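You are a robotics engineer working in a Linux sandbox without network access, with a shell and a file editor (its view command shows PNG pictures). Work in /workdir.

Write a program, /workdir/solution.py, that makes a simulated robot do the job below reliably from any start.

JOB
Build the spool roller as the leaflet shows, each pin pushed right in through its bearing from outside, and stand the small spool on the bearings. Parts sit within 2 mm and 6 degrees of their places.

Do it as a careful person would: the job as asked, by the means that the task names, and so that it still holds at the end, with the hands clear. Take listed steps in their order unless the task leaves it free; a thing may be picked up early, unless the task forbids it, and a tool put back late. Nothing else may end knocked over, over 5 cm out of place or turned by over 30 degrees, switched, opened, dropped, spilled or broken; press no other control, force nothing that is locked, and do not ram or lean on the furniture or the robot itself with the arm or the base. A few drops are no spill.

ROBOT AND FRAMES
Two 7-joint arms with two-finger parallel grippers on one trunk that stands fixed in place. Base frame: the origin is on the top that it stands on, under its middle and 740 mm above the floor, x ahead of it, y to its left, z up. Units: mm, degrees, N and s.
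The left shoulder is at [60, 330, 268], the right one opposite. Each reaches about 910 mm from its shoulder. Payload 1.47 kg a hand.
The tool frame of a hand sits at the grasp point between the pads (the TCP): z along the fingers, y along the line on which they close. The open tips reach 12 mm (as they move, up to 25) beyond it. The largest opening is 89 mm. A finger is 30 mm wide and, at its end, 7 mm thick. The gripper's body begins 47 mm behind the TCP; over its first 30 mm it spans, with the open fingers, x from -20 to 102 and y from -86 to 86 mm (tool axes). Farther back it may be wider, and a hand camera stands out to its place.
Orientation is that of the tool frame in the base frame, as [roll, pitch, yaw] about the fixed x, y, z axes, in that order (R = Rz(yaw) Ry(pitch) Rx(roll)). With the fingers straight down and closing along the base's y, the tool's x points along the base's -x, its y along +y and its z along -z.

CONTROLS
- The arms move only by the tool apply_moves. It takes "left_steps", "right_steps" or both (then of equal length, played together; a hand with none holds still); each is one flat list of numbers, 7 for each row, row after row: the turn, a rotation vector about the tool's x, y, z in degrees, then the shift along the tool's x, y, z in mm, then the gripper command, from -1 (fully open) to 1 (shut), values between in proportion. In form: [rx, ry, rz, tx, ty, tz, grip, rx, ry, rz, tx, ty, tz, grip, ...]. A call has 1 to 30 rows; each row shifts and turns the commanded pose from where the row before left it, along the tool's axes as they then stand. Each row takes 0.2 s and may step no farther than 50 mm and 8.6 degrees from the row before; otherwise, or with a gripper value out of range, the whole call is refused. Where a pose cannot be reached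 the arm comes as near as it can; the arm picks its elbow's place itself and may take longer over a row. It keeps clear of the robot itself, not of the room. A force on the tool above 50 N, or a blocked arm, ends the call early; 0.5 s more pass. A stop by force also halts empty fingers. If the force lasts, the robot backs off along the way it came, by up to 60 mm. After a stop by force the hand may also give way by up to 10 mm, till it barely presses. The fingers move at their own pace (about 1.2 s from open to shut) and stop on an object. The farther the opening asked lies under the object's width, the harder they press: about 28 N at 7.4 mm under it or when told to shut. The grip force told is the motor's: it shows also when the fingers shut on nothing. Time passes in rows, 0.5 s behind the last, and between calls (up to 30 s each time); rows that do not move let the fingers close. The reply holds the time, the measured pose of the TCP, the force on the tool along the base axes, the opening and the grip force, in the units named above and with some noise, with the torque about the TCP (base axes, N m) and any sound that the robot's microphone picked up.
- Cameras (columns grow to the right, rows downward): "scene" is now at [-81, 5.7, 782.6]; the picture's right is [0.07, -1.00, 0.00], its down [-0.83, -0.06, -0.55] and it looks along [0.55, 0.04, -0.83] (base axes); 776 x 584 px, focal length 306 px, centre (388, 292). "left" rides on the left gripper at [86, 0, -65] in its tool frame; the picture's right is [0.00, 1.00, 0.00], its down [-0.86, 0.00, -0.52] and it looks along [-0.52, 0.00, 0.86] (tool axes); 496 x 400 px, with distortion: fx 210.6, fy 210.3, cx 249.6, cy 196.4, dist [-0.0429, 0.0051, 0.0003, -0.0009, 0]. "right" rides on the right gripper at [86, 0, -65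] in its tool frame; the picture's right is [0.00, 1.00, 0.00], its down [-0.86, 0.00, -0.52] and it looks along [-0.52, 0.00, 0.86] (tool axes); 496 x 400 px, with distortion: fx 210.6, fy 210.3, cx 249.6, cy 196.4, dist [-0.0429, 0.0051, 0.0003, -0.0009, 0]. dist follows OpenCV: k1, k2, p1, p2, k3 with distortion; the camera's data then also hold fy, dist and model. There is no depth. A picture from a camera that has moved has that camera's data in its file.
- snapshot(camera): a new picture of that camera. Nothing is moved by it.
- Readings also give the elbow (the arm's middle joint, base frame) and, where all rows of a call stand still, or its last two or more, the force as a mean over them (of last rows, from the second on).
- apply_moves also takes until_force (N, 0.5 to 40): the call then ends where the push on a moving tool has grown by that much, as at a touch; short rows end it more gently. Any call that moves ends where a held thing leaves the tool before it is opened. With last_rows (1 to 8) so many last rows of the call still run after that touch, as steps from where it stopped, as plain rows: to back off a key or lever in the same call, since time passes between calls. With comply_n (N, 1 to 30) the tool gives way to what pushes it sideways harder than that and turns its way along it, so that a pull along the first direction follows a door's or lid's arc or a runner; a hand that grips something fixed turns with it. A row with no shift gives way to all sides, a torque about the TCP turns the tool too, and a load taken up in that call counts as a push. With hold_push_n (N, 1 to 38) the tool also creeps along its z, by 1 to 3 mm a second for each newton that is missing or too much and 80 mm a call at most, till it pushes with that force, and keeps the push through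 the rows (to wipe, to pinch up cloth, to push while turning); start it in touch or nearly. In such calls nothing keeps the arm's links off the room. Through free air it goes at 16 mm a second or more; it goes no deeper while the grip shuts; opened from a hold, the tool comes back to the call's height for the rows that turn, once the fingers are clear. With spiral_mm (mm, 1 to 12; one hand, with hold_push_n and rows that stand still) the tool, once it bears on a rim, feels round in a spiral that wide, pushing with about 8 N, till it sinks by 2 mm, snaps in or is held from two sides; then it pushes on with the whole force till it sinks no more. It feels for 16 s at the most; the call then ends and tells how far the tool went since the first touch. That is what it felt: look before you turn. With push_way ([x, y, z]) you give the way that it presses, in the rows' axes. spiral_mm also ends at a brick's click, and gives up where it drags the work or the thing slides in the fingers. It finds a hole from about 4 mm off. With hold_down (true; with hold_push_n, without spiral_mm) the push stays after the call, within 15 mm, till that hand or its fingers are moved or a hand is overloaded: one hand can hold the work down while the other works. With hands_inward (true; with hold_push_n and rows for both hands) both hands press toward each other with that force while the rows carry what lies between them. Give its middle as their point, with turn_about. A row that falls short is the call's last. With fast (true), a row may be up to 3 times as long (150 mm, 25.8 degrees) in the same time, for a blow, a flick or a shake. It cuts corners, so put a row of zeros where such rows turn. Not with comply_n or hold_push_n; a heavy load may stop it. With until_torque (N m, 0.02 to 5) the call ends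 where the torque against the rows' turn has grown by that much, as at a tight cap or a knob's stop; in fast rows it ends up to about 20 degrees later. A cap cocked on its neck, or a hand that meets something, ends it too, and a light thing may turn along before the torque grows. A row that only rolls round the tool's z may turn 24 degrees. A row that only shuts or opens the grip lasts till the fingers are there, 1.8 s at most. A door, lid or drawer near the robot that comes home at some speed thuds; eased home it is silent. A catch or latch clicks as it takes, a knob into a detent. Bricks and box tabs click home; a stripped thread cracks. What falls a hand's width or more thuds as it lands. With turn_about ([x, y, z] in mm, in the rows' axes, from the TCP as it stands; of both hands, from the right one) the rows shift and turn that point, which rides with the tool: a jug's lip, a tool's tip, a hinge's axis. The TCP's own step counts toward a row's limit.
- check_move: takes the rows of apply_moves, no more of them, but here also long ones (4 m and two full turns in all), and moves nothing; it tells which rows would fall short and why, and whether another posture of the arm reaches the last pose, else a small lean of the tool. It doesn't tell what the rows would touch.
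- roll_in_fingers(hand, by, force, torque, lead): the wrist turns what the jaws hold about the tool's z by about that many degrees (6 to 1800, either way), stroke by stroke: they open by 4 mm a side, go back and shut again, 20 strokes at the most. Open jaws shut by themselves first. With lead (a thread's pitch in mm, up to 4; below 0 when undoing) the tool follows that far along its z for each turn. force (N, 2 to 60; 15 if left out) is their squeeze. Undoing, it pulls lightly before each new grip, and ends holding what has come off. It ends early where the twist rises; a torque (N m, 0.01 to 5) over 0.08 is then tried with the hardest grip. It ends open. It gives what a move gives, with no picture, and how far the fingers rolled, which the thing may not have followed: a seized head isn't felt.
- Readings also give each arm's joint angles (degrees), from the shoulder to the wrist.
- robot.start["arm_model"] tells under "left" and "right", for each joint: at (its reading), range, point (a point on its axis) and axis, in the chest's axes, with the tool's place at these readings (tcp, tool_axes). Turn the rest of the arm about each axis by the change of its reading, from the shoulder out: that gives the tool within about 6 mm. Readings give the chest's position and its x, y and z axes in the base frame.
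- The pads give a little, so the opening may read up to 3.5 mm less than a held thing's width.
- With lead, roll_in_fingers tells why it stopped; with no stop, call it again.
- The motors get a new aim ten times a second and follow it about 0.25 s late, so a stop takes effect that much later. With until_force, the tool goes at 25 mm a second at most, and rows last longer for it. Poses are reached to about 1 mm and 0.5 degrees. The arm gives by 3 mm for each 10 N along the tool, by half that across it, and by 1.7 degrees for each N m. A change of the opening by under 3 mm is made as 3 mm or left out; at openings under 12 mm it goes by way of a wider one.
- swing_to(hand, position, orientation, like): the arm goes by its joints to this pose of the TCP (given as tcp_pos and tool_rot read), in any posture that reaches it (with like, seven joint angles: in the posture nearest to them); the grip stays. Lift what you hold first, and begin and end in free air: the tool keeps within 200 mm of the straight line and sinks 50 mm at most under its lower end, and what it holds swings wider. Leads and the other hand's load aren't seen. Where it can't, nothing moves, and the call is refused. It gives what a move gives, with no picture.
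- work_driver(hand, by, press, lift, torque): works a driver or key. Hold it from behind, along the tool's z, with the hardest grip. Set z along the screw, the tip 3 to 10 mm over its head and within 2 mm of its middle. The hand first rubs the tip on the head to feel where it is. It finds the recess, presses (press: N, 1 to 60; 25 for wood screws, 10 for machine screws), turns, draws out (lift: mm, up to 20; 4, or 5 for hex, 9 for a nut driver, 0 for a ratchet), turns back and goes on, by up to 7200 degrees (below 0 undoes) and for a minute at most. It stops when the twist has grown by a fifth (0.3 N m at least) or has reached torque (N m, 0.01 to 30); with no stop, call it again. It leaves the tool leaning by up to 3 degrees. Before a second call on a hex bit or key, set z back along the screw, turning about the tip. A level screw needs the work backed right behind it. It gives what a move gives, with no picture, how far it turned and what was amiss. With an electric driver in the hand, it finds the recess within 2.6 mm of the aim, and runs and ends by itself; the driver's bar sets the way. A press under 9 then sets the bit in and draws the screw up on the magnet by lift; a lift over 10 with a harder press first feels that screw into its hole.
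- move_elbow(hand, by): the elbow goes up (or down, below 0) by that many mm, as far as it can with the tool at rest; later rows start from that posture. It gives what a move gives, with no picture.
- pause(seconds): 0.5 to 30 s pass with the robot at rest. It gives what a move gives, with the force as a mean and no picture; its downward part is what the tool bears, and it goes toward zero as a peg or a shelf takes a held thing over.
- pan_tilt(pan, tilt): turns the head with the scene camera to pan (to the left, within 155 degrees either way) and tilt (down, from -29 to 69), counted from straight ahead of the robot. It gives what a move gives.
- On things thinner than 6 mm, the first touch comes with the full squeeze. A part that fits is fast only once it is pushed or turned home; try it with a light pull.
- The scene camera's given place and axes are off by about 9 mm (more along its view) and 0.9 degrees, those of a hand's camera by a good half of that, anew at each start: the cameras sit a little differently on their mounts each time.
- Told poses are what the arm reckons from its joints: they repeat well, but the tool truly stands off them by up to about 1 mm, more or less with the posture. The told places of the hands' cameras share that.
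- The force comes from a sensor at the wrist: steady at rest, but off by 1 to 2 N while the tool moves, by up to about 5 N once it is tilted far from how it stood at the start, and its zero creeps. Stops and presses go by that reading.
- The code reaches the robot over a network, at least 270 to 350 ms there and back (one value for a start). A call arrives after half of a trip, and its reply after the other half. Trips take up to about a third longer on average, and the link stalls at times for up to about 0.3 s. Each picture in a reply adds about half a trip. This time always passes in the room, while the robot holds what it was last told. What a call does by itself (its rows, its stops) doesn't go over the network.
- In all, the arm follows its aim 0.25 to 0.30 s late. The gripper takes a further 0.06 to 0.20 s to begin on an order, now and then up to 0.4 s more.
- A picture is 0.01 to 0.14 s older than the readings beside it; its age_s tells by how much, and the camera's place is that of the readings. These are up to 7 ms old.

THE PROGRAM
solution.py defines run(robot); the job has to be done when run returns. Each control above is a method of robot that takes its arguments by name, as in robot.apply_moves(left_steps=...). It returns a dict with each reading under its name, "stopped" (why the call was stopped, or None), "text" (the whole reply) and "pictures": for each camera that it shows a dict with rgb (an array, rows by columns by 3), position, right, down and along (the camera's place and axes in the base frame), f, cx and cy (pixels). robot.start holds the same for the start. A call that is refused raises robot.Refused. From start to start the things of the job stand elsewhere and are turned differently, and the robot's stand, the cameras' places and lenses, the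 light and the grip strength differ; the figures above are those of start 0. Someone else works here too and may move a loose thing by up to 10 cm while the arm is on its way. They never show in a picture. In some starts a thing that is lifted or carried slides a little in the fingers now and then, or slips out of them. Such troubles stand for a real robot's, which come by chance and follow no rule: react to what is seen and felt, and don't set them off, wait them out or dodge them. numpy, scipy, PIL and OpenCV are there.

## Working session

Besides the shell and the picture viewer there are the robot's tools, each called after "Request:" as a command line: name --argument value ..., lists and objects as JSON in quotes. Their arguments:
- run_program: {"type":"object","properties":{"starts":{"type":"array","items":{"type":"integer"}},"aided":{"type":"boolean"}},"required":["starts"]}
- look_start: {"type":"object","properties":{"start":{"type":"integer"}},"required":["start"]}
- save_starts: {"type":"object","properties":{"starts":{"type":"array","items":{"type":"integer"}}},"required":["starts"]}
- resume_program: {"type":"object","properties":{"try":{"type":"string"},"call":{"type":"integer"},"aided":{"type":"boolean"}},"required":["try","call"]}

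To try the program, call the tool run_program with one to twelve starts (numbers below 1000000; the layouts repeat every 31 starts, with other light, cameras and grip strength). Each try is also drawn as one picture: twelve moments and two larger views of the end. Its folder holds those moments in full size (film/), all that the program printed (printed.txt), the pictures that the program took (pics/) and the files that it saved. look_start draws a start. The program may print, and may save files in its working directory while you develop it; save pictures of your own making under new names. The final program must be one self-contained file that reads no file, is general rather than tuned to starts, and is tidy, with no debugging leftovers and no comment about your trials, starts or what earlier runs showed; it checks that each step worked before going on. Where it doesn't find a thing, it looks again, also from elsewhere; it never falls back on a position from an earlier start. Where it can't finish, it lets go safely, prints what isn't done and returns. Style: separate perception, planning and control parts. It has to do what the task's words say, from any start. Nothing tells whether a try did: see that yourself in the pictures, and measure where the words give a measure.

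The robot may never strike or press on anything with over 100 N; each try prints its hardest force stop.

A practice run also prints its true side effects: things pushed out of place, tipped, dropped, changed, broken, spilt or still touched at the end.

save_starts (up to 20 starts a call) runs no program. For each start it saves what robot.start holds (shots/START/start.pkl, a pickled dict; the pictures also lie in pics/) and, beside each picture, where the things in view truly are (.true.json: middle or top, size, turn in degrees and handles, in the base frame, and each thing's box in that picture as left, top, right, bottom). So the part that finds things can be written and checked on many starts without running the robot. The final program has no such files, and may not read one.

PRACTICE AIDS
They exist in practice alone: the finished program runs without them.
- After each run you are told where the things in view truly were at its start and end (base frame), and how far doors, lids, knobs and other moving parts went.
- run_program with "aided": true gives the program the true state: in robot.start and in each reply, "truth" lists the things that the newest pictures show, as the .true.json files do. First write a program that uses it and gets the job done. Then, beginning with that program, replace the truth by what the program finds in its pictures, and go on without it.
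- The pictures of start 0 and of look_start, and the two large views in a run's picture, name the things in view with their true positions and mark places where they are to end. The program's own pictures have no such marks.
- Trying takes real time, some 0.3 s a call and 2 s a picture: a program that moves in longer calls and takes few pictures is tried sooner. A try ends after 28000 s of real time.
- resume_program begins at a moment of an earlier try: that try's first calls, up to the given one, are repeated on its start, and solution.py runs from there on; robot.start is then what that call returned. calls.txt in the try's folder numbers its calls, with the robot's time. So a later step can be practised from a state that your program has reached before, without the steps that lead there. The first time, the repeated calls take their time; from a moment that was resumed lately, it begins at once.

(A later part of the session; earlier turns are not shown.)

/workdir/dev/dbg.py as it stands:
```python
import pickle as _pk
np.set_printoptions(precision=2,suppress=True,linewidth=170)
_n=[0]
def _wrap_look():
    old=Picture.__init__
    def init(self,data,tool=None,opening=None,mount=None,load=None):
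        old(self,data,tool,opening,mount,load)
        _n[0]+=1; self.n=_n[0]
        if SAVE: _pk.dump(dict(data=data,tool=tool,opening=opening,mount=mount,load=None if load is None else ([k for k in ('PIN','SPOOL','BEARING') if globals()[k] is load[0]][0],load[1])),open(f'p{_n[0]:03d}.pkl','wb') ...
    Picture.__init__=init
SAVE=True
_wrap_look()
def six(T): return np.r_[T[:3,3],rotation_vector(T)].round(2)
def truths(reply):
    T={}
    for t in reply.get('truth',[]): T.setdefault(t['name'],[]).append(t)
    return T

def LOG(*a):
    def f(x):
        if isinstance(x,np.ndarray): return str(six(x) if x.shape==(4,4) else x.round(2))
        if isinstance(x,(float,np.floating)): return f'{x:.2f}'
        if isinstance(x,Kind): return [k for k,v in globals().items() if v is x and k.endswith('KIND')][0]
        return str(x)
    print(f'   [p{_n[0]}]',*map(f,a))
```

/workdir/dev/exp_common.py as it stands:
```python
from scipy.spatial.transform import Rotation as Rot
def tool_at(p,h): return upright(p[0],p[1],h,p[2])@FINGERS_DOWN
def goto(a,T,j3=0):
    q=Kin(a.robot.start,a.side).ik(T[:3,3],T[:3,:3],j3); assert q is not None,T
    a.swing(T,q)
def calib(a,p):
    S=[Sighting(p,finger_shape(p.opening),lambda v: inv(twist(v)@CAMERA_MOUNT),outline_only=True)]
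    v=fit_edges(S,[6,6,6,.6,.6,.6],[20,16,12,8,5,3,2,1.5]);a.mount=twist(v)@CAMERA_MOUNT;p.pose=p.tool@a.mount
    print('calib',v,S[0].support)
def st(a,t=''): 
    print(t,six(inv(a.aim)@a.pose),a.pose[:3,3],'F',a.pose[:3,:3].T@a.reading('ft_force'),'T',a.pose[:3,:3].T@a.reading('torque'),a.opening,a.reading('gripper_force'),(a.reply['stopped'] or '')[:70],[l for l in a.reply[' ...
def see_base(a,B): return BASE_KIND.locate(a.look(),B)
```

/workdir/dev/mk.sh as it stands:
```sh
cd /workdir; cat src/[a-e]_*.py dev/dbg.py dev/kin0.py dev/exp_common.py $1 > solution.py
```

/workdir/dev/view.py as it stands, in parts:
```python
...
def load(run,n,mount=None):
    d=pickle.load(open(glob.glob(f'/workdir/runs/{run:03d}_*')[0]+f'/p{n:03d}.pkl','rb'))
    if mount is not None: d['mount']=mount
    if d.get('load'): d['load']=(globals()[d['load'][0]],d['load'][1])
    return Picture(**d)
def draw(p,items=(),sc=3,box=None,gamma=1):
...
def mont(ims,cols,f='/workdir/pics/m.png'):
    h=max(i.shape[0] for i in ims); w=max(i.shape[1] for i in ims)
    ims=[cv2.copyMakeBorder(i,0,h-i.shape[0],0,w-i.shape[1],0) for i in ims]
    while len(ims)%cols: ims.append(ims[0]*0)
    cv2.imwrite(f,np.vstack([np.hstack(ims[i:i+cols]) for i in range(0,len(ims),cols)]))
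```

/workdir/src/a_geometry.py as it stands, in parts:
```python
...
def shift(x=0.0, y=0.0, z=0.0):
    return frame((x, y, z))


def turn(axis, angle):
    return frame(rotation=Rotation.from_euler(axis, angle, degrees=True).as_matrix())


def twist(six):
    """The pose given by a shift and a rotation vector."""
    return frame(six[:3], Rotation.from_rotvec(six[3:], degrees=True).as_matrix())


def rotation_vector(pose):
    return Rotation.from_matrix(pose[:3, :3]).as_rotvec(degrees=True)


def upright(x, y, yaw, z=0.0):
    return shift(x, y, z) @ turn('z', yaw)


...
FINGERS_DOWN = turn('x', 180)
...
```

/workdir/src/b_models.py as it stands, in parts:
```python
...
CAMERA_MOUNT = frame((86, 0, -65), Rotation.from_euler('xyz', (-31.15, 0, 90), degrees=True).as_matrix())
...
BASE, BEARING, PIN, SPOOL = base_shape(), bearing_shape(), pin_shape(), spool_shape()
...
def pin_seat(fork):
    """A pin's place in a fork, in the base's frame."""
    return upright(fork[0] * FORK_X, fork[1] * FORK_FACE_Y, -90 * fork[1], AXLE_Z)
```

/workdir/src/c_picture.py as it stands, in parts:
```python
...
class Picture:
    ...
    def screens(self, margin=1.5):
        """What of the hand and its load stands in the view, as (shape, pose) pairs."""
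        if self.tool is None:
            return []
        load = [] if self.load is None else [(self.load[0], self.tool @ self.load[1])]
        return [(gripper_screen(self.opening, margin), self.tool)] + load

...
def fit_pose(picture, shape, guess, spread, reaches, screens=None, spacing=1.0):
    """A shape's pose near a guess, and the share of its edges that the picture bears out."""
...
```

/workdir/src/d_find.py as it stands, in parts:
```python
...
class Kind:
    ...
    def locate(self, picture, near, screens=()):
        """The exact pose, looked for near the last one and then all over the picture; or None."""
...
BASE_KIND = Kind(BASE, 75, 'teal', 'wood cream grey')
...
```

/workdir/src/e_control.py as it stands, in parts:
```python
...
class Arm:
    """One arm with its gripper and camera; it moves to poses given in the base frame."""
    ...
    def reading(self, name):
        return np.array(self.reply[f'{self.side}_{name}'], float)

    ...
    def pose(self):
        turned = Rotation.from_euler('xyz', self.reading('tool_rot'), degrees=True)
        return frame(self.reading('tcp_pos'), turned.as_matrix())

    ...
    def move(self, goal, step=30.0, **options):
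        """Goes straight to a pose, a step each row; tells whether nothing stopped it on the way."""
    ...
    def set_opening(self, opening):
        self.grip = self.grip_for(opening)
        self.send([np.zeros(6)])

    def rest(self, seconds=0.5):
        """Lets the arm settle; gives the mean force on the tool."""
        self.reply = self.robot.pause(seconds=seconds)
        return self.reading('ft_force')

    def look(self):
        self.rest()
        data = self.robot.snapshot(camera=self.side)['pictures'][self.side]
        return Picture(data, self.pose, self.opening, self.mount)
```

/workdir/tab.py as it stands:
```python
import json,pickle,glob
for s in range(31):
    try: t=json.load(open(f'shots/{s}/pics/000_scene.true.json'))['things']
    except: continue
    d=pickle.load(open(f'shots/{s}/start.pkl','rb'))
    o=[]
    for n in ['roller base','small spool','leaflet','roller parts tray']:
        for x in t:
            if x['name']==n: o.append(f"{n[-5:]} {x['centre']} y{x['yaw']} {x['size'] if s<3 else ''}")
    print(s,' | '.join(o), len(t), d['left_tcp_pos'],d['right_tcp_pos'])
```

```bash
cd /workdir && grep -n snapshot runs/022*/calls.txt | tail -24 | head -10; cat > dev/e10.py <<'E'
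def run(robot):
    R=Arm(robot,'right');R.mount=twist(np.array([6.39,-4.65,-0.15,0.21,-0.12,0.43]))@CAMERA_MOUNT;R.grip=1
    H=shift(-17,0,19.4)@FINGERS_DOWN;fork=(-1,1)
    B=upright(525.5,-58,72.9,3)
    for k,dx in enumerate([-6,-6,-5,-5,-4,-3,-3,-3,-3,-3,4,4,4,3,3,3,3,3,3,3,3]):
        p=R.look();f=R.rest(.6)
        B,s=fit_pose(p,BASE,B,(5,5,3,2,2,3),(8,5,3,2,2,1.5),spacing=1.5)
        S=B@pin_seat(fork);E=inv(S)@R.pose@inv(H);F=S[:3,:3].T@f
        Q,s2=fit_pose(p,PIN,p.tool@inv(H),[3,.3,.3,0,3,1],[5,3,2,1.5],screens=p.screens(.3)+[(BASE,B)],spacing=.7)
        print(p.n,'pin',six(E),'F',F,'B',six(B),round(s,2),'slip',six(H@inv(p.tool)@Q)[[0,2,4]],'next',dx)
        if F[0]<-17 and k>3: break
        r=rotation_vector(E)
        now=R.pose@inv(H)@shift(12)
        new=now@twist(np.r_[dx,0.35*F[1],0.25*F[2],0,-r[1],-r[2]])
        R.move(new@inv(now)@R.aim,step=3)
        if R.reply['stopped'] or 'click' in R.reply['text']: print(R.reply['text'][:200],R.reply['text'][-200:])
E
sh dev/mk.sh dev/e10.py
```

```text
148:148 213.5 s snapshot
152:152 218.3 s snapshot
154:154 220.1 s snapshot
158:158 224.7 s snapshot
162:162 228.9 s snapshot
166:166 233.5 s snapshot
170:170 237.7 s snapshot
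174:174 242.1 s snapshot
178:178 246.4 s snapshot
182:182 250.7 s snapshot
```

Request:
resume_program --try "022_start21" --call 174 --aided true

```text
start 21: the program ran to its end; ended at 337 s after 84 calls; force stops 0; side effects: sr base is still touched; sr pin0 is still touched; picture: runs/023_start21/film.png
truly, at the start (base frame, mm): roller base middle [513.0, -58.0, 22.0], turned 69.0 degrees; skate bearing middle [399.0, -402.0, 21.0], turned 92.0 degrees; axle pin middle [494.0, -399.0, 11.0], turned 92.0 degrees; skate bearing middle [397.0, -346.0, 21.0], turned 92.0 degrees; axle pin middle [492.0, -343.0, 11.0], turned 92.0 degrees; skate bearing middle [395.0, -290.0, 21.0], turned 92.0 degrees; axle pin middle [480.0, -287.0, 11.0], turned 92.0 degrees; skate bearing middle [393.0, -234.0, 21.0], turned 92.0 degrees; axle pin middle [478.0, -231.0, 11.0], turned 92.0 degrees; small spool middle [462.0, 244.0, 76.0], turned 111.0 degrees; leaflet middle [194.0, -47.0, 133.0], turned 96.0 degrees; roller parts tray middle [446.0, -317.0, 9.0], turned 92.0 degrees; small spool tray middle [462.0, 244.0, 8.0], turned 111.0 degrees
truly, at the end (base frame, mm): roller base middle [521.0, -60.0, 24.0], turned 72.0 degrees; skate bearing middle [529.0, -104.0, 27.0], turned 72.0 degrees; axle pin middle [473.0, -86.0, 26.0], turned 71.0 degrees; skate bearing middle [490.0, -91.0, 26.0], turned 72.0 degrees; axle pin middle [492.0, -343.0, 11.0], turned 92.0 degrees; skate bearing middle [554.0, -28.0, 28.0], turned 72.0 degrees; axle pin middle [480.0, -287.0, 11.0], turned 92.0 degrees; skate bearing middle [514.0, -15.0, 27.0], turned 72.0 degrees; axle pin middle [478.0, -231.0, 11.0], turned 92.0 degrees; small spool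 middle [462.0, 244.0, 76.0], turned 111.0 degrees; roller parts tray middle [446.0, -317.0, 9.0], turned 92.0 degrees; leaflet middle [194.0, -47.0, 133.0], turned 96.0 degrees; small spool tray middle [462.0, 244.0, 8.0], turned 111.0 degrees
03] next -4
6 pin [-11.29  -0.31  -0.68   0.48  -0.49   0.51] F [ 2.11  1.54 -2.08] B [511.53 -58.14   0.99   0.14   0.33  69.49] 0.74 slip [ 0.06 -0.01  0.25] next -3
7 pin [-11.34  -0.15  -0.51   0.42   0.28   0.24] F [ 4.56  0.13 -1.07] B [510.71 -57.74   0.64   0.33   0.13  69.06] 0.75 slip [ 0.03 -0.01 -0.34] next -3
8 pin [-11.34  -0.3   -0.51   0.45  -0.01   0.43] F [ 6.13  1.11 -1.97] B [509.74 -57.24   0.49   0.36   0.05  68.56] 0.73 slip [ 0.04 -0.    0.02] next -3
9 pin [-11.57  -0.22  -0.59   0.5   -0.37   0.39] F [ 8.21 -0.06 -0.96] B [508.97 -56.86   0.45   0.36  -0.01  68.21] 0.72 slip [ 0.02 -0.02  0.38] next -3
10 pin [-11.61  -0.29  -0.41   0.5   -0.09   0.39] F [10.42  1.77 -2.44] B [507.6  -56.47   0.46   0.46   0.05  67.71] 0.75 slip [0.16 0.02 0.07] next -3
11 pin [-11.61  -0.27  -0.36   0.6   -0.06   0.38] F [12.5   0.47 -2.24] B [506.31 -56.11   0.34   0.35  -0.02  67.22] 0.75 slip [ 0.02 -0.04  0.44] next 4
12 pin [-11.97   0.22  -0.84   0.5    0.02  -0.31] F [ 5.36 -1.99  3.03] B [506.86 -56.44   0.28   0.37  -0.01  67.51] 0.75 slip [ 0.15 -0.01  0.23] next 4
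13 pin [-12.19   0.31  -0.77   0.42   0.33  -0.51] F [ 3.39 -0.67  2.42] B [508.56 -56.82   0.41   0.34  -0.01  68.11] 0.75 slip [0.33 0.01 1.39] next 4
14 pin [-12.42  -0.12  -0.74   0.49   0.22  -0.49] F [ 3.39  0.67 -1.29] B [510.83 -57.03   0.32   0.37  -0.02  68.68] 0.73 slip [ 0.03 -0.05  0.43] next 3
15 pin [-11.85  -0.17  -0.94   0.01  -0.05  -0.35] F [-0.81 -0.41  2.3 ] B [512.08 -57.59   0.42   0.34  -0.02  69.05] 0.74 slip [-0.05 -0.05 -0.62] next 3
16 pin [-11.3    0.22  -0.98  -0.11   0.01  -0.08] F [-3.48 -0.44  2.18] B [512.6  -58.28   0.61   0.38  -0.    69.38] 0.76 slip [ 0.05  0.03 -0.66] next 3
17 pin [-11.26   0.32  -1.    -0.15   0.36  -0.54] F [-4.68 -0.01  0.29] B [514.33 -58.67   0.72   0.27  -0.14  69.94] 0.73 slip [0.13 0.02 0.47] next 3
18 pin [-11.17   0.24  -1.21  -0.11   0.18  -0.12] F [-7.14 -0.52  2.79] B [515.47 -58.02   0.58   0.23  -0.11  70.32] 0.73 slip [0.01 0.04 0.57] next 3
19 pin [-11.14   0.32  -1.06  -0.26   0.67  -0.46] F [-9.04 -0.18  1.43] B [517.43 -58.71   1.     0.07  -0.42  70.76] 0.75 slip [-0.05  0.05  0.7 ] next 3
20 pin [-10.97   0.15  -1.2   -0.25   0.24  -0.37] F [-9.8   0.6   1.85] B [518.78 -58.78   1.18   0.04  -0.69  71.27] 0.75 slip [-0.12  0.03  0.54] next 3
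21 pin [-10.83   0.18  -1.34  -0.99   0.05  -0.43] F [-11.53   0.22   0.81] B [520.74 -58.23   1.86   0.02  -1.03  71.83] 0.73 slip [-0.25  0.01  0.69] next 3
```

```bash
cd /workdir && cat runs/023*/printed.txt
```

```text
1 pin [-10.27   0.21  -1.09  -1.44   0.1   -0.29] F [-15.46  -0.04   0.43] B [525.66 -58.15   3.45   0.06  -2.26  72.9 ] 0.74 slip [-0.01 -0.02 -0.13] next -6
2 pin [-10.25   0.08  -1.16  -1.24  -0.39   0.14] F [-10.99  -0.49  -0.71] B [522.36 -58.31   3.12   0.19  -1.9   72.27] 0.75 slip [ 0.13  0.02 -0.38] next -6
3 pin [-10.19  -0.1   -1.1   -0.95  -0.67   1.06] F [-6.91 -0.88 -1.91] B [519.08 -59.04   2.36   0.26  -1.49  71.46] 0.77 slip [ 0.07  0.02 -0.02] next -5
4 pin [-10.21   0.13  -0.81  -0.76  -0.53   0.39] F [-3.34 -1.39 -1.16] B [516.63 -58.59   1.92   0.37  -1.    70.82] 0.75 slip [0.02 0.01 0.06] next -5
5 pin [-10.16  -0.25  -0.71   0.16  -0.59   0.65] F [-1.2   1.58 -2.51] B [513.4  -58.63   0.81   0.19   0.08  70.15] 0.76 slip [0.06 0.01 0.03] next -4
6 pin [-11.29  -0.31  -0.68   0.48  -0.49   0.51] F [ 2.11  1.54 -2.08] B [511.53 -58.14   0.99   0.14   0.33  69.49] 0.74 slip [ 0.06 -0.01  0.25] next -3
7 pin [-11.34  -0.15  -0.51   0.42   0.28   0.24] F [ 4.56  0.13 -1.07] B [510.71 -57.74   0.64   0.33   0.13  69.06] 0.75 slip [ 0.03 -0.01 -0.34] next -3
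8 pin [-11.34  -0.3   -0.51   0.45  -0.01   0.43] F [ 6.13  1.11 -1.97] B [509.74 -57.24   0.49   0.36   0.05  68.56] 0.73 slip [ 0.04 -0.    0.02] next -3
9 pin [-11.57  -0.22  -0.59   0.5   -0.37   0.39] F [ 8.21 -0.06 -0.96] B [508.97 -56.86   0.45   0.36  -0.01  68.21] 0.72 slip [ 0.02 -0.02  0.38] next -3
10 pin [-11.61  -0.29  -0.41   0.5   -0.09   0.39] F [10.42  1.77 -2.44] B [507.6  -56.47   0.46   0.46   0.05  67.71] 0.75 slip [0.16 0.02 0.07] next -3
11 pin [-11.61  -0.27  -0.36   0.6   -0.06   0.38] F [12.5   0.47 -2.24] B [506.31 -56.11   0.34   0.35  -0.02  67.22] 0.75 slip [ 0.02 -0.04  0.44] next 4
12 pin [-11.97   0.22  -0.84   0.5    0.02  -0.31] F [ 5.36 -1.99  3.03] B [506.86 -56.44   0.28   0.37  -0.01  67.51] 0.75 slip [ 0.15 -0.01  0.23] next 4
13 pin [-12.19   0.31  -0.77   0.42   0.33  -0.51] F [ 3.39 -0.67  2.42] B [508.56 -56.82   0.41   0.34  -0.01  68.11] 0.75 slip [0.33 0.01 1.39] next 4
14 pin [-12.42  -0.12  -0.74   0.49   0.22  -0.49] F [ 3.39  0.67 -1.29] B [510.83 -57.03   0.32   0.37  -0.02  68.68] 0.73 slip [ 0.03 -0.05  0.43] next 3
15 pin [-11.85  -0.17  -0.94   0.01  -0.05  -0.35] F [-0.81 -0.41  2.3 ] B [512.08 -57.59   0.42   0.34  -0.02  69.05] 0.74 slip [-0.05 -0.05 -0.62] next 3
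16 pin [-11.3    0.22  -0.98  -0.11   0.01  -0.08] F [-3.48 -0.44  2.18] B [512.6  -58.28   0.61   0.38  -0.    69.38] 0.76 slip [ 0.05  0.03 -0.66] next 3
17 pin [-11.26   0.32  -1.    -0.15   0.36  -0.54] F [-4.68 -0.01  0.29] B [514.33 -58.67   0.72   0.27  -0.14  69.94] 0.73 slip [0.13 0.02 0.47] next 3
18 pin [-11.17   0.24  -1.21  -0.11   0.18  -0.12] F [-7.14 -0.52  2.79] B [515.47 -58.02   0.58   0.23  -0.11  70.32] 0.73 slip [0.01 0.04 0.57] next 3
19 pin [-11.14   0.32  -1.06  -0.26   0.67  -0.46] F [-9.04 -0.18  1.43] B [517.43 -58.71   1.     0.07  -0.42  70.76] 0.75 slip [-0.05  0.05  0.7 ] next 3
20 pin [-10.97   0.15  -1.2   -0.25   0.24  -0.37] F [-9.8   0.6   1.85] B [518.78 -58.78   1.18   0.04  -0.69  71.27] 0.75 slip [-0.12  0.03  0.54] next 3
21 pin [-10.83   0.18  -1.34  -0.99   0.05  -0.43] F [-11.53   0.22   0.81] B [520.74 -58.23   1.86   0.02  -1.03  71.83] 0.73 slip [-0.25  0.01  0.69] next 3
```

```bash
cd /workdir && cat > dev/e11.py <<'E'
def run(robot):
    R=Arm(robot,'right');R.mount=twist(np.array([6.39,-4.65,-0.15,0.21,-0.12,0.43]))@CAMERA_MOUNT
    L=Arm(robot,'left')
    B=BASE_KIND.locate(R.look(),upright(526,-61,73.8))
    R.set_opening(0);L.set_opening(0)
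    R.move(shift(z=30)@R.aim);P,K=L,R
    C=shift(-15,0,24.7)
    def at(sy,y,z): return B@shift(-40,sy*y,z)@turn('z',sy*90)@turn('y',15)@FINGERS_DOWN@inv(C)
    goto(K,at(-1,40,90));goto(P,at(1,66,90))
    K.move(at(-1,40,26),step=8,until_force=4);K.move(at(-1,33,26),step=3)
    P.move(at(1,64,26),step=8,until_force=4);P.move(at(1,58,26),step=3)
    for k in range(30):
        f=P.rest();K.reply=P.reply
        p=inv(B)@P.pose@C;l=inv(B)@K.pose@C;F=B[:3,:3].T@f
        lean=[round(float(np.degrees(np.arccos(-T[2,2]))),1) for T in (p,l)]
        print(k,'gap',round(p[1,3]-l[1,3]-80,1),p[:3,3],l[:3,3],lean,'FP',F,'FK',B[:3,:3].T@K.reading('ft_force'),[x for x in P.reply['text'].split('\n') if 'ound' in x])
        if norm(f)>46 or p[1,3]-l[1,3]-80<-5: break
        d=2.0 if norm(f)<40 else 1.0
        for a,T,sy in ((K,l,-1),(P,p,1)):
            a.move(shift(*B[:3,:3]@[0.5*(-40-T[0,3]),-sy*d,0.7*(26-T[2,3])])@a.aim)
            if a.reply['stopped'] or 'lick' in a.reply['text']: print(a.reply['text'][-200:])
    for k in range(6):
        for a,sy in ((K,-1),(P,1)): a.move(shift(*B[:3,:3]@[0,sy*7,0])@a.aim,step=4)
    K.move(shift(z=60)@K.aim);P.move(shift(z=60)@P.aim)
    goto(L,tool_at([380,450,350],20));R.set_opening(60);goto(R,B@shift(-40,0,100)@FINGERS_DOWN);R.look()
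E
sh dev/mk.sh dev/e11.py
```

```text
(no output)
```

Request:
resume_program --try "010_start21" --call 138 --aided true

```text
start 21: the program ran to its end; ended at 332 s after 106 calls; force stops 0; side effects: none; picture: runs/024_start21/film.png
truly, at the start (base frame, mm): roller base middle [513.0, -58.0, 22.0], turned 69.0 degrees; skate bearing middle [399.0, -402.0, 21.0], turned 92.0 degrees; axle pin middle [494.0, -399.0, 11.0], turned 92.0 degrees; skate bearing middle [397.0, -346.0, 21.0], turned 92.0 degrees; axle pin middle [492.0, -343.0, 11.0], turned 92.0 degrees; skate bearing middle [395.0, -290.0, 21.0], turned 92.0 degrees; axle pin middle [480.0, -287.0, 11.0], turned 92.0 degrees; skate bearing middle [393.0, -234.0, 21.0], turned 92.0 degrees; axle pin middle [478.0, -231.0, 11.0], turned 92.0 degrees; small spool middle [462.0, 244.0, 76.0], turned 111.0 degrees; leaflet middle [194.0, -47.0, 133.0], turned 96.0 degrees; roller parts tray middle [446.0, -317.0, 9.0], turned 92.0 degrees; small spool tray middle [462.0, 244.0, 8.0], turned 111.0 degrees
truly, at the end (base frame, mm): roller base middle [521.0, -54.0, 22.0], turned 72.0 degrees; skate bearing middle [529.0, -99.0, 25.0], turned 72.0 degrees; axle pin middle [481.0, -84.0, 26.0], turned 72.0 degrees; skate bearing middle [488.0, -86.0, 25.0], turned 72.0 degrees; axle pin middle [492.0, -343.0, 11.0], turned 92.0 degrees; skate bearing middle [553.0, -23.0, 25.0], turned 72.0 degrees; axle pin middle [480.0, -287.0, 11.0], turned 92.0 degrees; skate bearing middle [513.0, -10.0, 25.0], turned 72.0 degrees; axle pin middle [478.0, -231.0, 11.0], turned 92.0 degrees; small spool middle [462.0, 244.0, 76.0], turned 111.0 degrees; roller parts tray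 middle [446.0, -317.0, 9.0], turned 92.0 degrees; leaflet middle [194.0, -47.0, 133.0], turned 96.0 degrees; small spool tray middle [462.0, 244.0, 8.0], turned 111.0 degrees
FP [-0.01 15.51  1.46] FK [ -0.2  -14.42   0.04] []
6 gap 9.1 [-40.36  56.26  25.15] [-40.63 -32.82  26.91] [13.7, 13.6] FP [ 0.2  15.88  0.26] FK [ -1.01 -15.59   0.14] []
7 gap 8.7 [-40.69  56.47  24.84] [-40.65 -32.19  26.74] [13.4, 13.4] FP [ 0.91 19.53  1.85] FK [  0.02 -18.42   0.05] []
8 gap 8.5 [-40.92  56.27  24.68] [-40.61 -32.26  26.97] [13.3, 13.2] FP [ 0.75 22.6   1.64] FK [ -0.29 -20.59  -0.45] []
9 gap 8.1 [-40.4   55.88  24.71] [-40.74 -32.27  27.2 ] [13.1, 13.0] FP [ 0.2  24.52  1.24] FK [ -0.47 -22.83  -0.04] []
10 gap 6.0 [-40.69  54.06  24.88] [-40.77 -31.96  27.63] [13.0, 12.8] FP [ 0.66 25.8   0.93] FK [ -0.85 -25.12   0.56] []
11 gap 5.7 [-40.45  53.68  24.91] [-40.45 -31.98  27.02] [12.8, 12.5] FP [ 0.94 28.07  1.03] FK [ -1.31 -27.86   1.27] []
12 gap 5.0 [-40.8   53.04  25.04] [-40.49 -31.95  26.99] [12.6, 12.4] FP [ 0.88 29.72  1.02] FK [ -0.88 -29.71   1.28] []
13 gap 0.6 [-40.17  50.51  25.84] [-41.34 -30.12  25.98] [12.6, 12.4] FP [ 1.06 28.73  0.53] FK [ -1.44 -30.29   0.48] []
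14 gap -1.6 [-39.95  49.78  25.41] [-41.15 -28.64  26.04] [12.5, 12.3] FP [ 1.07 30.5   1.22] FK [ -1.73 -30.37   1.18] []
15 gap -1.7 [-39.83  49.79  25.31] [-40.76 -28.51  26.07] [12.2, 12.1] FP [ 2.75 35.15  2.61] FK [ -1.14 -33.12   0.09] []
16 gap -1.9 [-40.02  49.81  25.14] [-40.81 -28.29  26.5 ] [12.0, 11.9] FP [ 3.19 39.03  4.  ] FK [ -1.12 -35.72   0.09] []
17 gap -2.1 [-40.14  49.89  25.04] [-40.44 -28.01  27.2 ] [11.7, 11.6] FP [ 2.8  41.1   4.09] FK [ -1.47 -38.11   0.5 ] []
18 gap -2.1 [-40.22  49.71  25.  ] [-40.38 -28.2   27.2 ] [11.6, 11.6] FP [ 1.88 41.04  3.39] FK [ -1.48 -38.42   0.7 ] []
19 gap -2.0 [-40.21  49.58  25.  ] [-40.32 -28.37  27.03] [11.6, 11.4] FP [ 2.77 41.2   4.29] FK [ -1.83 -40.81   1.51] []
20 gap -1.6 [-40.43  49.6   25.34] [-40.31 -28.78  26.43] [11.4, 11.4] FP [ 2.07 41.1   3.69] FK [ -1.87 -41.03   1.51] []
21 gap -1.6 [-40.4   49.73  25.34] [-40.19 -28.64  26.67] [11.4, 11.2] FP [ 1.93 42.31  4.69] FK [ -2.08 -43.17   2.01] []
22 gap -1.7 [-40.33  49.79  25.3 ] [-40.12 -28.52  26.66] [11.3, 11.2] FP [ 1.08 42.38  4.19] FK [ -1.85 -42.9    1.91] []
23 gap -1.6 [-40.26  49.95  25.27] [-40.15 -28.46  26.73] [11.2, 11.1] FP [ 1.05 43.2   5.09] FK [ -1.66 -44.61   2.62] []
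24 gap -1.8 [-40.1   50.08  25.2 ] [-40.09 -28.08  26.7 ] [11.0, 11.0] FP [ 0.14 44.19  5.79] FK [ -2.57 -45.81   3.12] []
25 gap -2.0 [-39.84  50.08  25.26] [-40.05 -27.94  26.83] [10.9, 10.8] FP [ 0.88 45.97  7.58] FK [ -2.07 -46.81   2.62] []
```

```bash
cd /workdir && cat runs/024*/printed.txt
```

```text
   [p1] BASE_KIND 0.81 0.93 [525.87 -60.75   0.08   0.17   0.03  73.87]
0 gap 11.8 [-40.29  58.47  25.74] [-40.45 -33.36  25.72] [14.8, 15.0] FP [0.15 1.29 0.3 ] FK [-0.1  -0.03 -0.1 ] []
1 gap 11.1 [-40.5   58.07  25.87] [-40.42 -33.05  27.01] [14.6, 14.7] FP [0.13 3.89 0.39] FK [-0.18 -3.7  -0.29] []
2 gap 10.9 [-41.05  57.56  25.2 ] [-40.55 -33.3   26.4 ] [14.4, 14.4] FP [0.25 7.78 0.48] FK [ 0.05 -6.65 -0.18] []
3 gap 10.8 [-41.03  57.44  25.03] [-40.82 -33.36  27.13] [14.2, 14.2] FP [0.11 9.71 0.28] FK [-0.3  -9.04  0.22] []
4 gap 10.7 [-40.95  57.48  25.12] [-41.16 -33.19  26.79] [13.9, 14.1] FP [-0.06 12.79  0.27] FK [  0.23 -11.59   0.03] []
5 gap 10.2 [-40.92  57.1   24.99] [-40.83 -33.12  26.98] [13.8, 13.8] FP [-0.01 15.51  1.46] FK [ -0.2  -14.42   0.04] []
6 gap 9.1 [-40.36  56.26  25.15] [-40.63 -32.82  26.91] [13.7, 13.6] FP [ 0.2  15.88  0.26] FK [ -1.01 -15.59   0.14] []
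7 gap 8.7 [-40.69  56.47  24.84] [-40.65 -32.19  26.74] [13.4, 13.4] FP [ 0.91 19.53  1.85] FK [  0.02 -18.42   0.05] []
8 gap 8.5 [-40.92  56.27  24.68] [-40.61 -32.26  26.97] [13.3, 13.2] FP [ 0.75 22.6   1.64] FK [ -0.29 -20.59  -0.45] []
9 gap 8.1 [-40.4   55.88  24.71] [-40.74 -32.27  27.2 ] [13.1, 13.0] FP [ 0.2  24.52  1.24] FK [ -0.47 -22.83  -0.04] []
10 gap 6.0 [-40.69  54.06  24.88] [-40.77 -31.96  27.63] [13.0, 12.8] FP [ 0.66 25.8   0.93] FK [ -0.85 -25.12   0.56] []
11 gap 5.7 [-40.45  53.68  24.91] [-40.45 -31.98  27.02] [12.8, 12.5] FP [ 0.94 28.07  1.03] FK [ -1.31 -27.86   1.27] []
12 gap 5.0 [-40.8   53.04  25.04] [-40.49 -31.95  26.99] [12.6, 12.4] FP [ 0.88 29.72  1.02] FK [ -0.88 -29.71   1.28] []
13 gap 0.6 [-40.17  50.51  25.84] [-41.34 -30.12  25.98] [12.6, 12.4] FP [ 1.06 28.73  0.53] FK [ -1.44 -30.29   0.48] []
14 gap -1.6 [-39.95  49.78  25.41] [-41.15 -28.64  26.04] [12.5, 12.3] FP [ 1.07 30.5   1.22] FK [ -1.73 -30.37   1.18] []
15 gap -1.7 [-39.83  49.79  25.31] [-40.76 -28.51  26.07] [12.2, 12.1] FP [ 2.75 35.15  2.61] FK [ -1.14 -33.12   0.09] []
16 gap -1.9 [-40.02  49.81  25.14] [-40.81 -28.29  26.5 ] [12.0, 11.9] FP [ 3.19 39.03  4.  ] FK [ -1.12 -35.72   0.09] []
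17 gap -2.1 [-40.14  49.89  25.04] [-40.44 -28.01  27.2 ] [11.7, 11.6] FP [ 2.8  41.1   4.09] FK [ -1.47 -38.11   0.5 ] []
18 gap -2.1 [-40.22  49.71  25.  ] [-40.38 -28.2   27.2 ] [11.6, 11.6] FP [ 1.88 41.04  3.39] FK [ -1.48 -38.42   0.7 ] []
19 gap -2.0 [-40.21  49.58  25.  ] [-40.32 -28.37  27.03] [11.6, 11.4] FP [ 2.77 41.2   4.29] FK [ -1.83 -40.81   1.51] []
20 gap -1.6 [-40.43  49.6   25.34] [-40.31 -28.78  26.43] [11.4, 11.4] FP [ 2.07 41.1   3.69] FK [ -1.87 -41.03   1.51] []
21 gap -1.6 [-40.4   49.73  25.34] [-40.19 -28.64  26.67] [11.4, 11.2] FP [ 1.93 42.31  4.69] FK [ -2.08 -43.17   2.01] []
22 gap -1.7 [-40.33  49.79  25.3 ] [-40.12 -28.52  26.66] [11.3, 11.2] FP [ 1.08 42.38  4.19] FK [ -1.85 -42.9    1.91] []
23 gap -1.6 [-40.26  49.95  25.27] [-40.15 -28.46  26.73] [11.2, 11.1] FP [ 1.05 43.2   5.09] FK [ -1.66 -44.61   2.62] []
24 gap -1.8 [-40.1   50.08  25.2 ] [-40.09 -28.08  26.7 ] [11.0, 11.0] FP [ 0.14 44.19  5.79] FK [ -2.57 -45.81   3.12] []
25 gap -2.0 [-39.84  50.08  25.26] [-40.05 -27.94  26.83] [10.9, 10.8] FP [ 0.88 45.97  7.58] FK [ -2.07 -46.81   2.62] []
```

```bash
cd /workdir && python3 tab.py | cut -c1-230; python3 - <<'E'
import pickle,numpy as np
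s=pickle.load(open('shots/21/start.pkl','rb'))
np.set_printoptions(precision=2,suppress=True,linewidth=170)
for h in ('left','right'):
    m=s['arm_model'][h]
    for k in m: print(h,k,np.array(m[k]).tolist())
print([k for k in s])
E
cat > /tmp/v.py <<'E'
exec(open('/workdir/dev/view.py').read())
mont([draw(load(8,n),(),sc=2) for n in (3,7)]+[draw(load(19,1),(),sc=2),draw(load(8,18),(),sc=2)],2)
E
ls runs/008_start21; python3 /tmp/v.py
```

```text
0  base [445.0, 103.0, 22.0] y48.0 [150.0, 86.0, 44.0] | spool [659.0, 259.0, 76.0] y21.0 [140.0, 140.0, 46.0] | aflet [223.0, 274.0, 133.0] y51.0 [420.0, 193.0, 265.0] |  tray [235.0, -114.0, 9.0] y51.0 [260.0, 200.0, 19.0] 12 [3
1  base [468.0, 77.0, 22.0] y19.0 [150.0, 86.0, 44.0] | spool [632.0, 303.0, 76.0] y53.0 [140.0, 140.0, 46.0] | aflet [234.0, 261.0, 133.0] y43.0 [420.0, 193.0, 265.0] |  tray [233.0, -141.0, 9.0] y45.0 [260.0, 200.0, 19.0] 12 [38
2  base [499.0, 46.0, 22.0] y98.0 [150.0, 86.0, 44.0] | spool [452.0, 358.0, 76.0] y89.0 [140.0, 140.0, 46.0] | aflet [203.0, 36.0, 133.0] y95.0 [420.0, 193.0, 265.0] |  tray [458.0, -227.0, 9.0] y100.0 [260.0, 200.0, 19.0] 13 [46
3  base [446.0, 80.0, 22.0] y87.0  | spool [483.0, 303.0, 76.0] y120.0  | aflet [217.0, 31.0, 133.0] y91.0  |  tray [451.0, -213.0, 9.0] y88.0  13 [454.8, 86.2, 266.7] [426.9, -272.1, 348.7]
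4  base [494.0, 28.0, 22.0] y119.0  | spool [500.0, 346.0, 76.0] y64.0  | aflet [189.0, 26.0, 133.0] y83.0  |  tray [447.0, -217.0, 9.0] y93.0  12 [462.0, 25.3, 319.7] [349.1, -304.1, 340.5]
5  base [472.0, -70.0, 22.0] y87.0  | spool [474.0, 215.0, 76.0] y54.0  | aflet [181.0, -31.0, 133.0] y90.0  |  tray [449.0, -322.0, 9.0] y90.0  13 [460.1, -53.7, 222.3] [465.5, -454.6, 244.9]
6  base [443.0, 53.0, 22.0] y61.0  | spool [638.0, 256.0, 76.0] y59.0  | aflet [233.0, 262.0, 133.0] y46.0  |  tray [242.0, -111.0, 9.0] y46.0  13 [496.6, 108.6, 278.4] [548.8, -330.1, 278.3]
7  base [466.0, 51.0, 22.0] y88.0  | spool [491.0, 305.0, 76.0] y100.0  | aflet [209.0, 50.0, 133.0] y89.0  |  tray [448.0, -221.0, 9.0] y88.0  13 [462.4, 25.0, 310.7] [361.0, -290.3, 326.0]
8  base [472.0, 69.0, 22.0] y111.0  | spool [503.0, 298.0, 76.0] y61.0  | aflet [196.0, 25.0, 133.0] y91.0  |  tray [448.0, -198.0, 9.0] y85.0  13 [457.8, 70.2, 256.9] [375.6, -270.0, 313.3]
9  base [411.0, 70.0, 22.0] y68.0  | spool [661.0, 231.0, 76.0] y35.0  | aflet [274.0, 238.0, 133.0] y78.0  |  tray [241.0, -139.0, 9.0] y38.0  13 [462.7, 19.3, 292.4] [665.2, -330.2, 216.5]
10  base [454.0, 76.0, 22.0] y75.0  | spool [607.0, 245.0, 76.0] y31.0  | aflet [254.0, 271.0, 133.0] y48.0  |  tray [249.0, -103.0, 9.0] y50.0  13 [375.8, 107.9, 314.3] [549.9, -330.6, 216.6]
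11 spool [617.0, 252.0, 76.0] y67.0  | aflet [507.0, -38.0, 76.0] y136.0  |  tray [233.0, -141.0, 9.0] y45.0  12 [533.8, 17.2, 287.1] [349.2, -303.5, 340.8]
12  base [434.0, 93.0, 22.0] y81.0  | spool [640.0, 264.0, 76.0] y28.0  | aflet [236.0, 255.0, 133.0] y51.0  |  tray [238.0, -117.0, 9.0] y43.0  13 [458.4, 61.2, 221.5] [665.3, -330.1, 222.3]
13  base [518.0, -43.0, 22.0] y69.0  | spool [451.0, 266.0, 76.0] y119.0  | aflet [202.0, -45.0, 133.0] y94.0  |  tray [471.0, -315.0, 9.0] y77.0  13 [460.5, -44.4, 222.2] [258.2, -294.7, 267.6]
14  base [475.0, 36.0, 22.0] y49.0  | spool [631.0, 261.0, 76.0] y70.0  | aflet [219.0, 239.0, 133.0] y54.0  |  tray [237.0, -122.0, 9.0] y44.0  13 [386.6, 65.2, 306.2] [665.0, -330.6, 216.0]
15  base [479.0, 38.0, 22.0] y82.0  | spool [447.0, 357.0, 76.0] y86.0  | aflet [191.0, 28.0, 133.0] y90.0  |  tray [443.0, -212.0, 9.0] y94.0  13 [387.4, 57.2, 308.4] [416.9, -340.2, 257.7]
16  base [505.0, -25.0, 22.0] y59.0  | spool [459.0, 216.0, 76.0] y71.0  | aflet [180.0, -14.0, 133.0] y97.0  |  tray [437.0, -322.0, 9.0] y89.0  13 [509.5, -17.2, 244.8] [339.9, -314.0, 317.5]
17  base [506.0, -23.0, 22.0] y93.0  | spool [492.0, 235.0, 76.0] y103.0  | aflet [204.0, -13.0, 133.0] y90.0  |  tray [460.0, -296.0, 9.0] y98.0  13 [390.1, 36.3, 336.7] [411.9, -435.8, 252.1]
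18  base [490.0, 68.0, 22.0] y78.0  | spool [487.0, 324.0, 76.0] y65.0  | aflet [183.0, 38.0, 133.0] y96.0  |  tray [452.0, -204.0, 9.0] y86.0  13 [387.1, 61.2, 329.5] [665.0, -330.1, 216.2]
19  base [482.0, 66.0, 22.0] y110.0  | spool [485.0, 339.0, 76.0] y73.0  | aflet [181.0, 43.0, 133.0] y88.0  |  tray [446.0, -213.0, 9.0] y85.0  13 [526.8, 33.2, 300.0] [390.3, -247.3, 277.7]
20  base [512.0, -11.0, 22.0] y76.0  | spool [459.0, 255.0, 76.0] y97.0  | aflet [209.0, -46.0, 133.0] y98.0  |  tray [460.0, -307.0, 9.0] y85.0  13 [389.9, -35.7, 329.7] [385.5, -388.6, 343.9]
21  base [513.0, -58.0, 22.0] y69.0  | spool [462.0, 244.0, 76.0] y111.0  | aflet [194.0, -47.0, 133.0] y96.0  |  tray [446.0, -317.0, 9.0] y92.0  13 [462.8, 12.2, 280.7] [414.8, -488.7, 291.6]
22  base [445.0, -80.0, 22.0] y97.0  | spool [481.0, 258.0, 76.0] y68.0  | aflet [179.0, -23.0, 133.0] y92.0  |  tray [449.0, -323.0, 9.0] y90.0  13 [516.6, 11.5, 253.0] [231.4, -315.9, 333.8]
23  base [514.0, -28.0, 22.0] y56.0  | spool [480.0, 244.0, 76.0] y108.0  | aflet [196.0, -31.0, 133.0] y81.0  |  tray [451.0, -323.0, 9.0] y95.0  13 [390.0, -34.6, 275.2] [419.8, -407.4, 280.1]
24  base [470.0, -21.0, 22.0] y73.0  | spool [447.0, 247.0, 76.0] y96.0  | aflet [202.0, -24.0, 133.0] y98.0  |  tray [455.0, -306.0, 9.0] y91.0  13 [389.9, 33.2, 280.3] [400.9, -403.2, 307.0]
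25  base [517.0, 155.0, 22.0] y97.0  | spool [478.0, 419.0, 76.0] y114.0  | aflet [229.0, 141.0, 133.0] y92.0  |  tray [456.0, -117.0, 9.0] y86.0  13 [425.3, 182.8, 249.2] [394.0, -242.8, 293.0]
26  base [515.0, 77.0, 22.0] y101.0  | spool [457.0, 369.0, 76.0] y64.0  | aflet [209.0, 75.0, 133.0] y88.0  |  tray [463.0, -219.0, 9.0] y94.0  13 [380.3, 94.8, 346.6] [484.4, -432.6, 321.2]
27  base [473.0, 55.0, 22.0] y105.0  | spool [486.0, 354.0, 76.0] y92.0  | aflet [221.0, 39.0, 133.0] y83.0  |  tray [465.0, -208.0, 9.0] y90.0  13 [379.2, 98.4, 290.1] [387.4, -253.6, 311.4]
28  base [499.0, 85.0, 22.0] y99.0  | spool [479.0, 386.0, 76.0] y85.0  | aflet [246.0, 64.0, 133.0] y89.0  |  tray [465.0, -185.0, 9.0] y90.0  12 [385.2, 70.1, 333.1] [432.5, -266.8, 286.5]
29  base [410.0, 66.0, 22.0] y31.0  | spool [617.0, 227.0, 76.0] y18.0  | aflet [237.0, 235.0, 133.0] y59.0  |  tray [252.0, -126.0, 9.0] y38.0  13 [389.6, 40.9, 336.9] [665.3, -329.9, 216.3]
30  base [488.0, -36.0, 22.0] y102.0  | spool [458.0, 224.0, 76.0] y55.0  | aflet [201.0, -14.0, 133.0] y91.0  |  tray [463.0, -303.0, 9.0] y95.0  13 [462.9, -1.3, 266.2] [497.8, -434.1, 309.8]
left at [25.74, 6.88, 13.35, 100.21, -1.67, 73.03, -140.52]
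left range [[-175.0, 175.0], [-116.0, 118.0], [-175.0, 175.0], [-3.0, 181.0], [-175.0, 175.0], [-95.0, 178.0], [-175.0, 175.0]]
left point [[60.0, 330.0, 0.0], [60.0, 330.0, 0.0], [91.6, 314.8, 290.9], [132.0, 281.8, 284.8], [403.7, 60.8, 259.4], [403.7, 60.8, 259.4], [462.5, 12.4, 162.5]]
left axis [[0.0, 0.0, -1.0], [0.4344, 0.9007, 0.0], [-0.1079, 0.052, -0.9928], [0.6292, 0.7768, -0.0277], [-0.7384, 0.6084, 0.2907], [0.636, 0.7717, 0.0002], [-0.0011, 0.0006, 1.0]]
left slides [False, False, False, False, False, False, False]
left tcp [462.7, 12.4, 12.7]
left tool_axes [[-1.0, 0.0002, -0.0011], [0.0002, 1.0, -0.0006], [0.0011, -0.0006, -1.0]]
right at [-30.32, -17.57, 5.47, 124.27, 1.71, 73.15, 154.38]
right range [[-175.0, 175.0], [-116.0, 118.0], [-175.0, 175.0], [-3.0, 181.0], [-175.0, 175.0], [-95.0, 178.0], [-175.0, 175.0]]
right point [[60.0, -330.0, 0.0], [60.0, -330.0, 0.0], [-16.4, -285.3, 279.4], [29.2, -306.2, 295.1], [346.1, -455.5, 270.5], [346.1, -455.5, 270.5], [414.7, -488.4, 173.6]]
right axis [[0.0, 0.0, 1.0], [0.5048, 0.8632, 0.0], [-0.2606, 0.1524, 0.9533], [0.4241, 0.9051, -0.0288], [0.8635, -0.4138, -0.2885], [0.4321, 0.9018, -0.0002], [0.0011, -0.0008, -1.0]]
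right slides [False, False, False, False, False, False, False]
right tcp [414.9, -488.5, 23.8]
right tool_axes [[-1.0, -0.0004, -0.0011], [-0.0004, 1.0, -0.0008], [0.0011, -0.0008, -1.0]]
['stopped', 'text', 'time_s', 'left_tcp_pos', 'left_tool_rot', 'left_ft_force', 'left_torque', 'left_opening', 'left_gripper_force', 'left_joint angles', 'left_elbow', 'right_tcp_pos', 'right_tool_rot', 'right_ft_force', 'right_torque', 'right_opening', 'right_gripper_force', 'right_joint angles', 'right_elbow', 'chest position', 'chest axes', 'head pan, tilt', 'pictures', 'arm_model']
calls.txt
film
film.png
p001.pkl
p002.pkl
p003.pkl
p004.pkl
p005.pkl
p006.pkl
p007.pkl
p008.pkl
p009.pkl
p010.pkl
p011.pkl
p012.pkl
p013.pkl
p014.pkl
p015.pkl
p016.pkl
p017.pkl
p018.pkl
pics
printed.txt
solution.py
```

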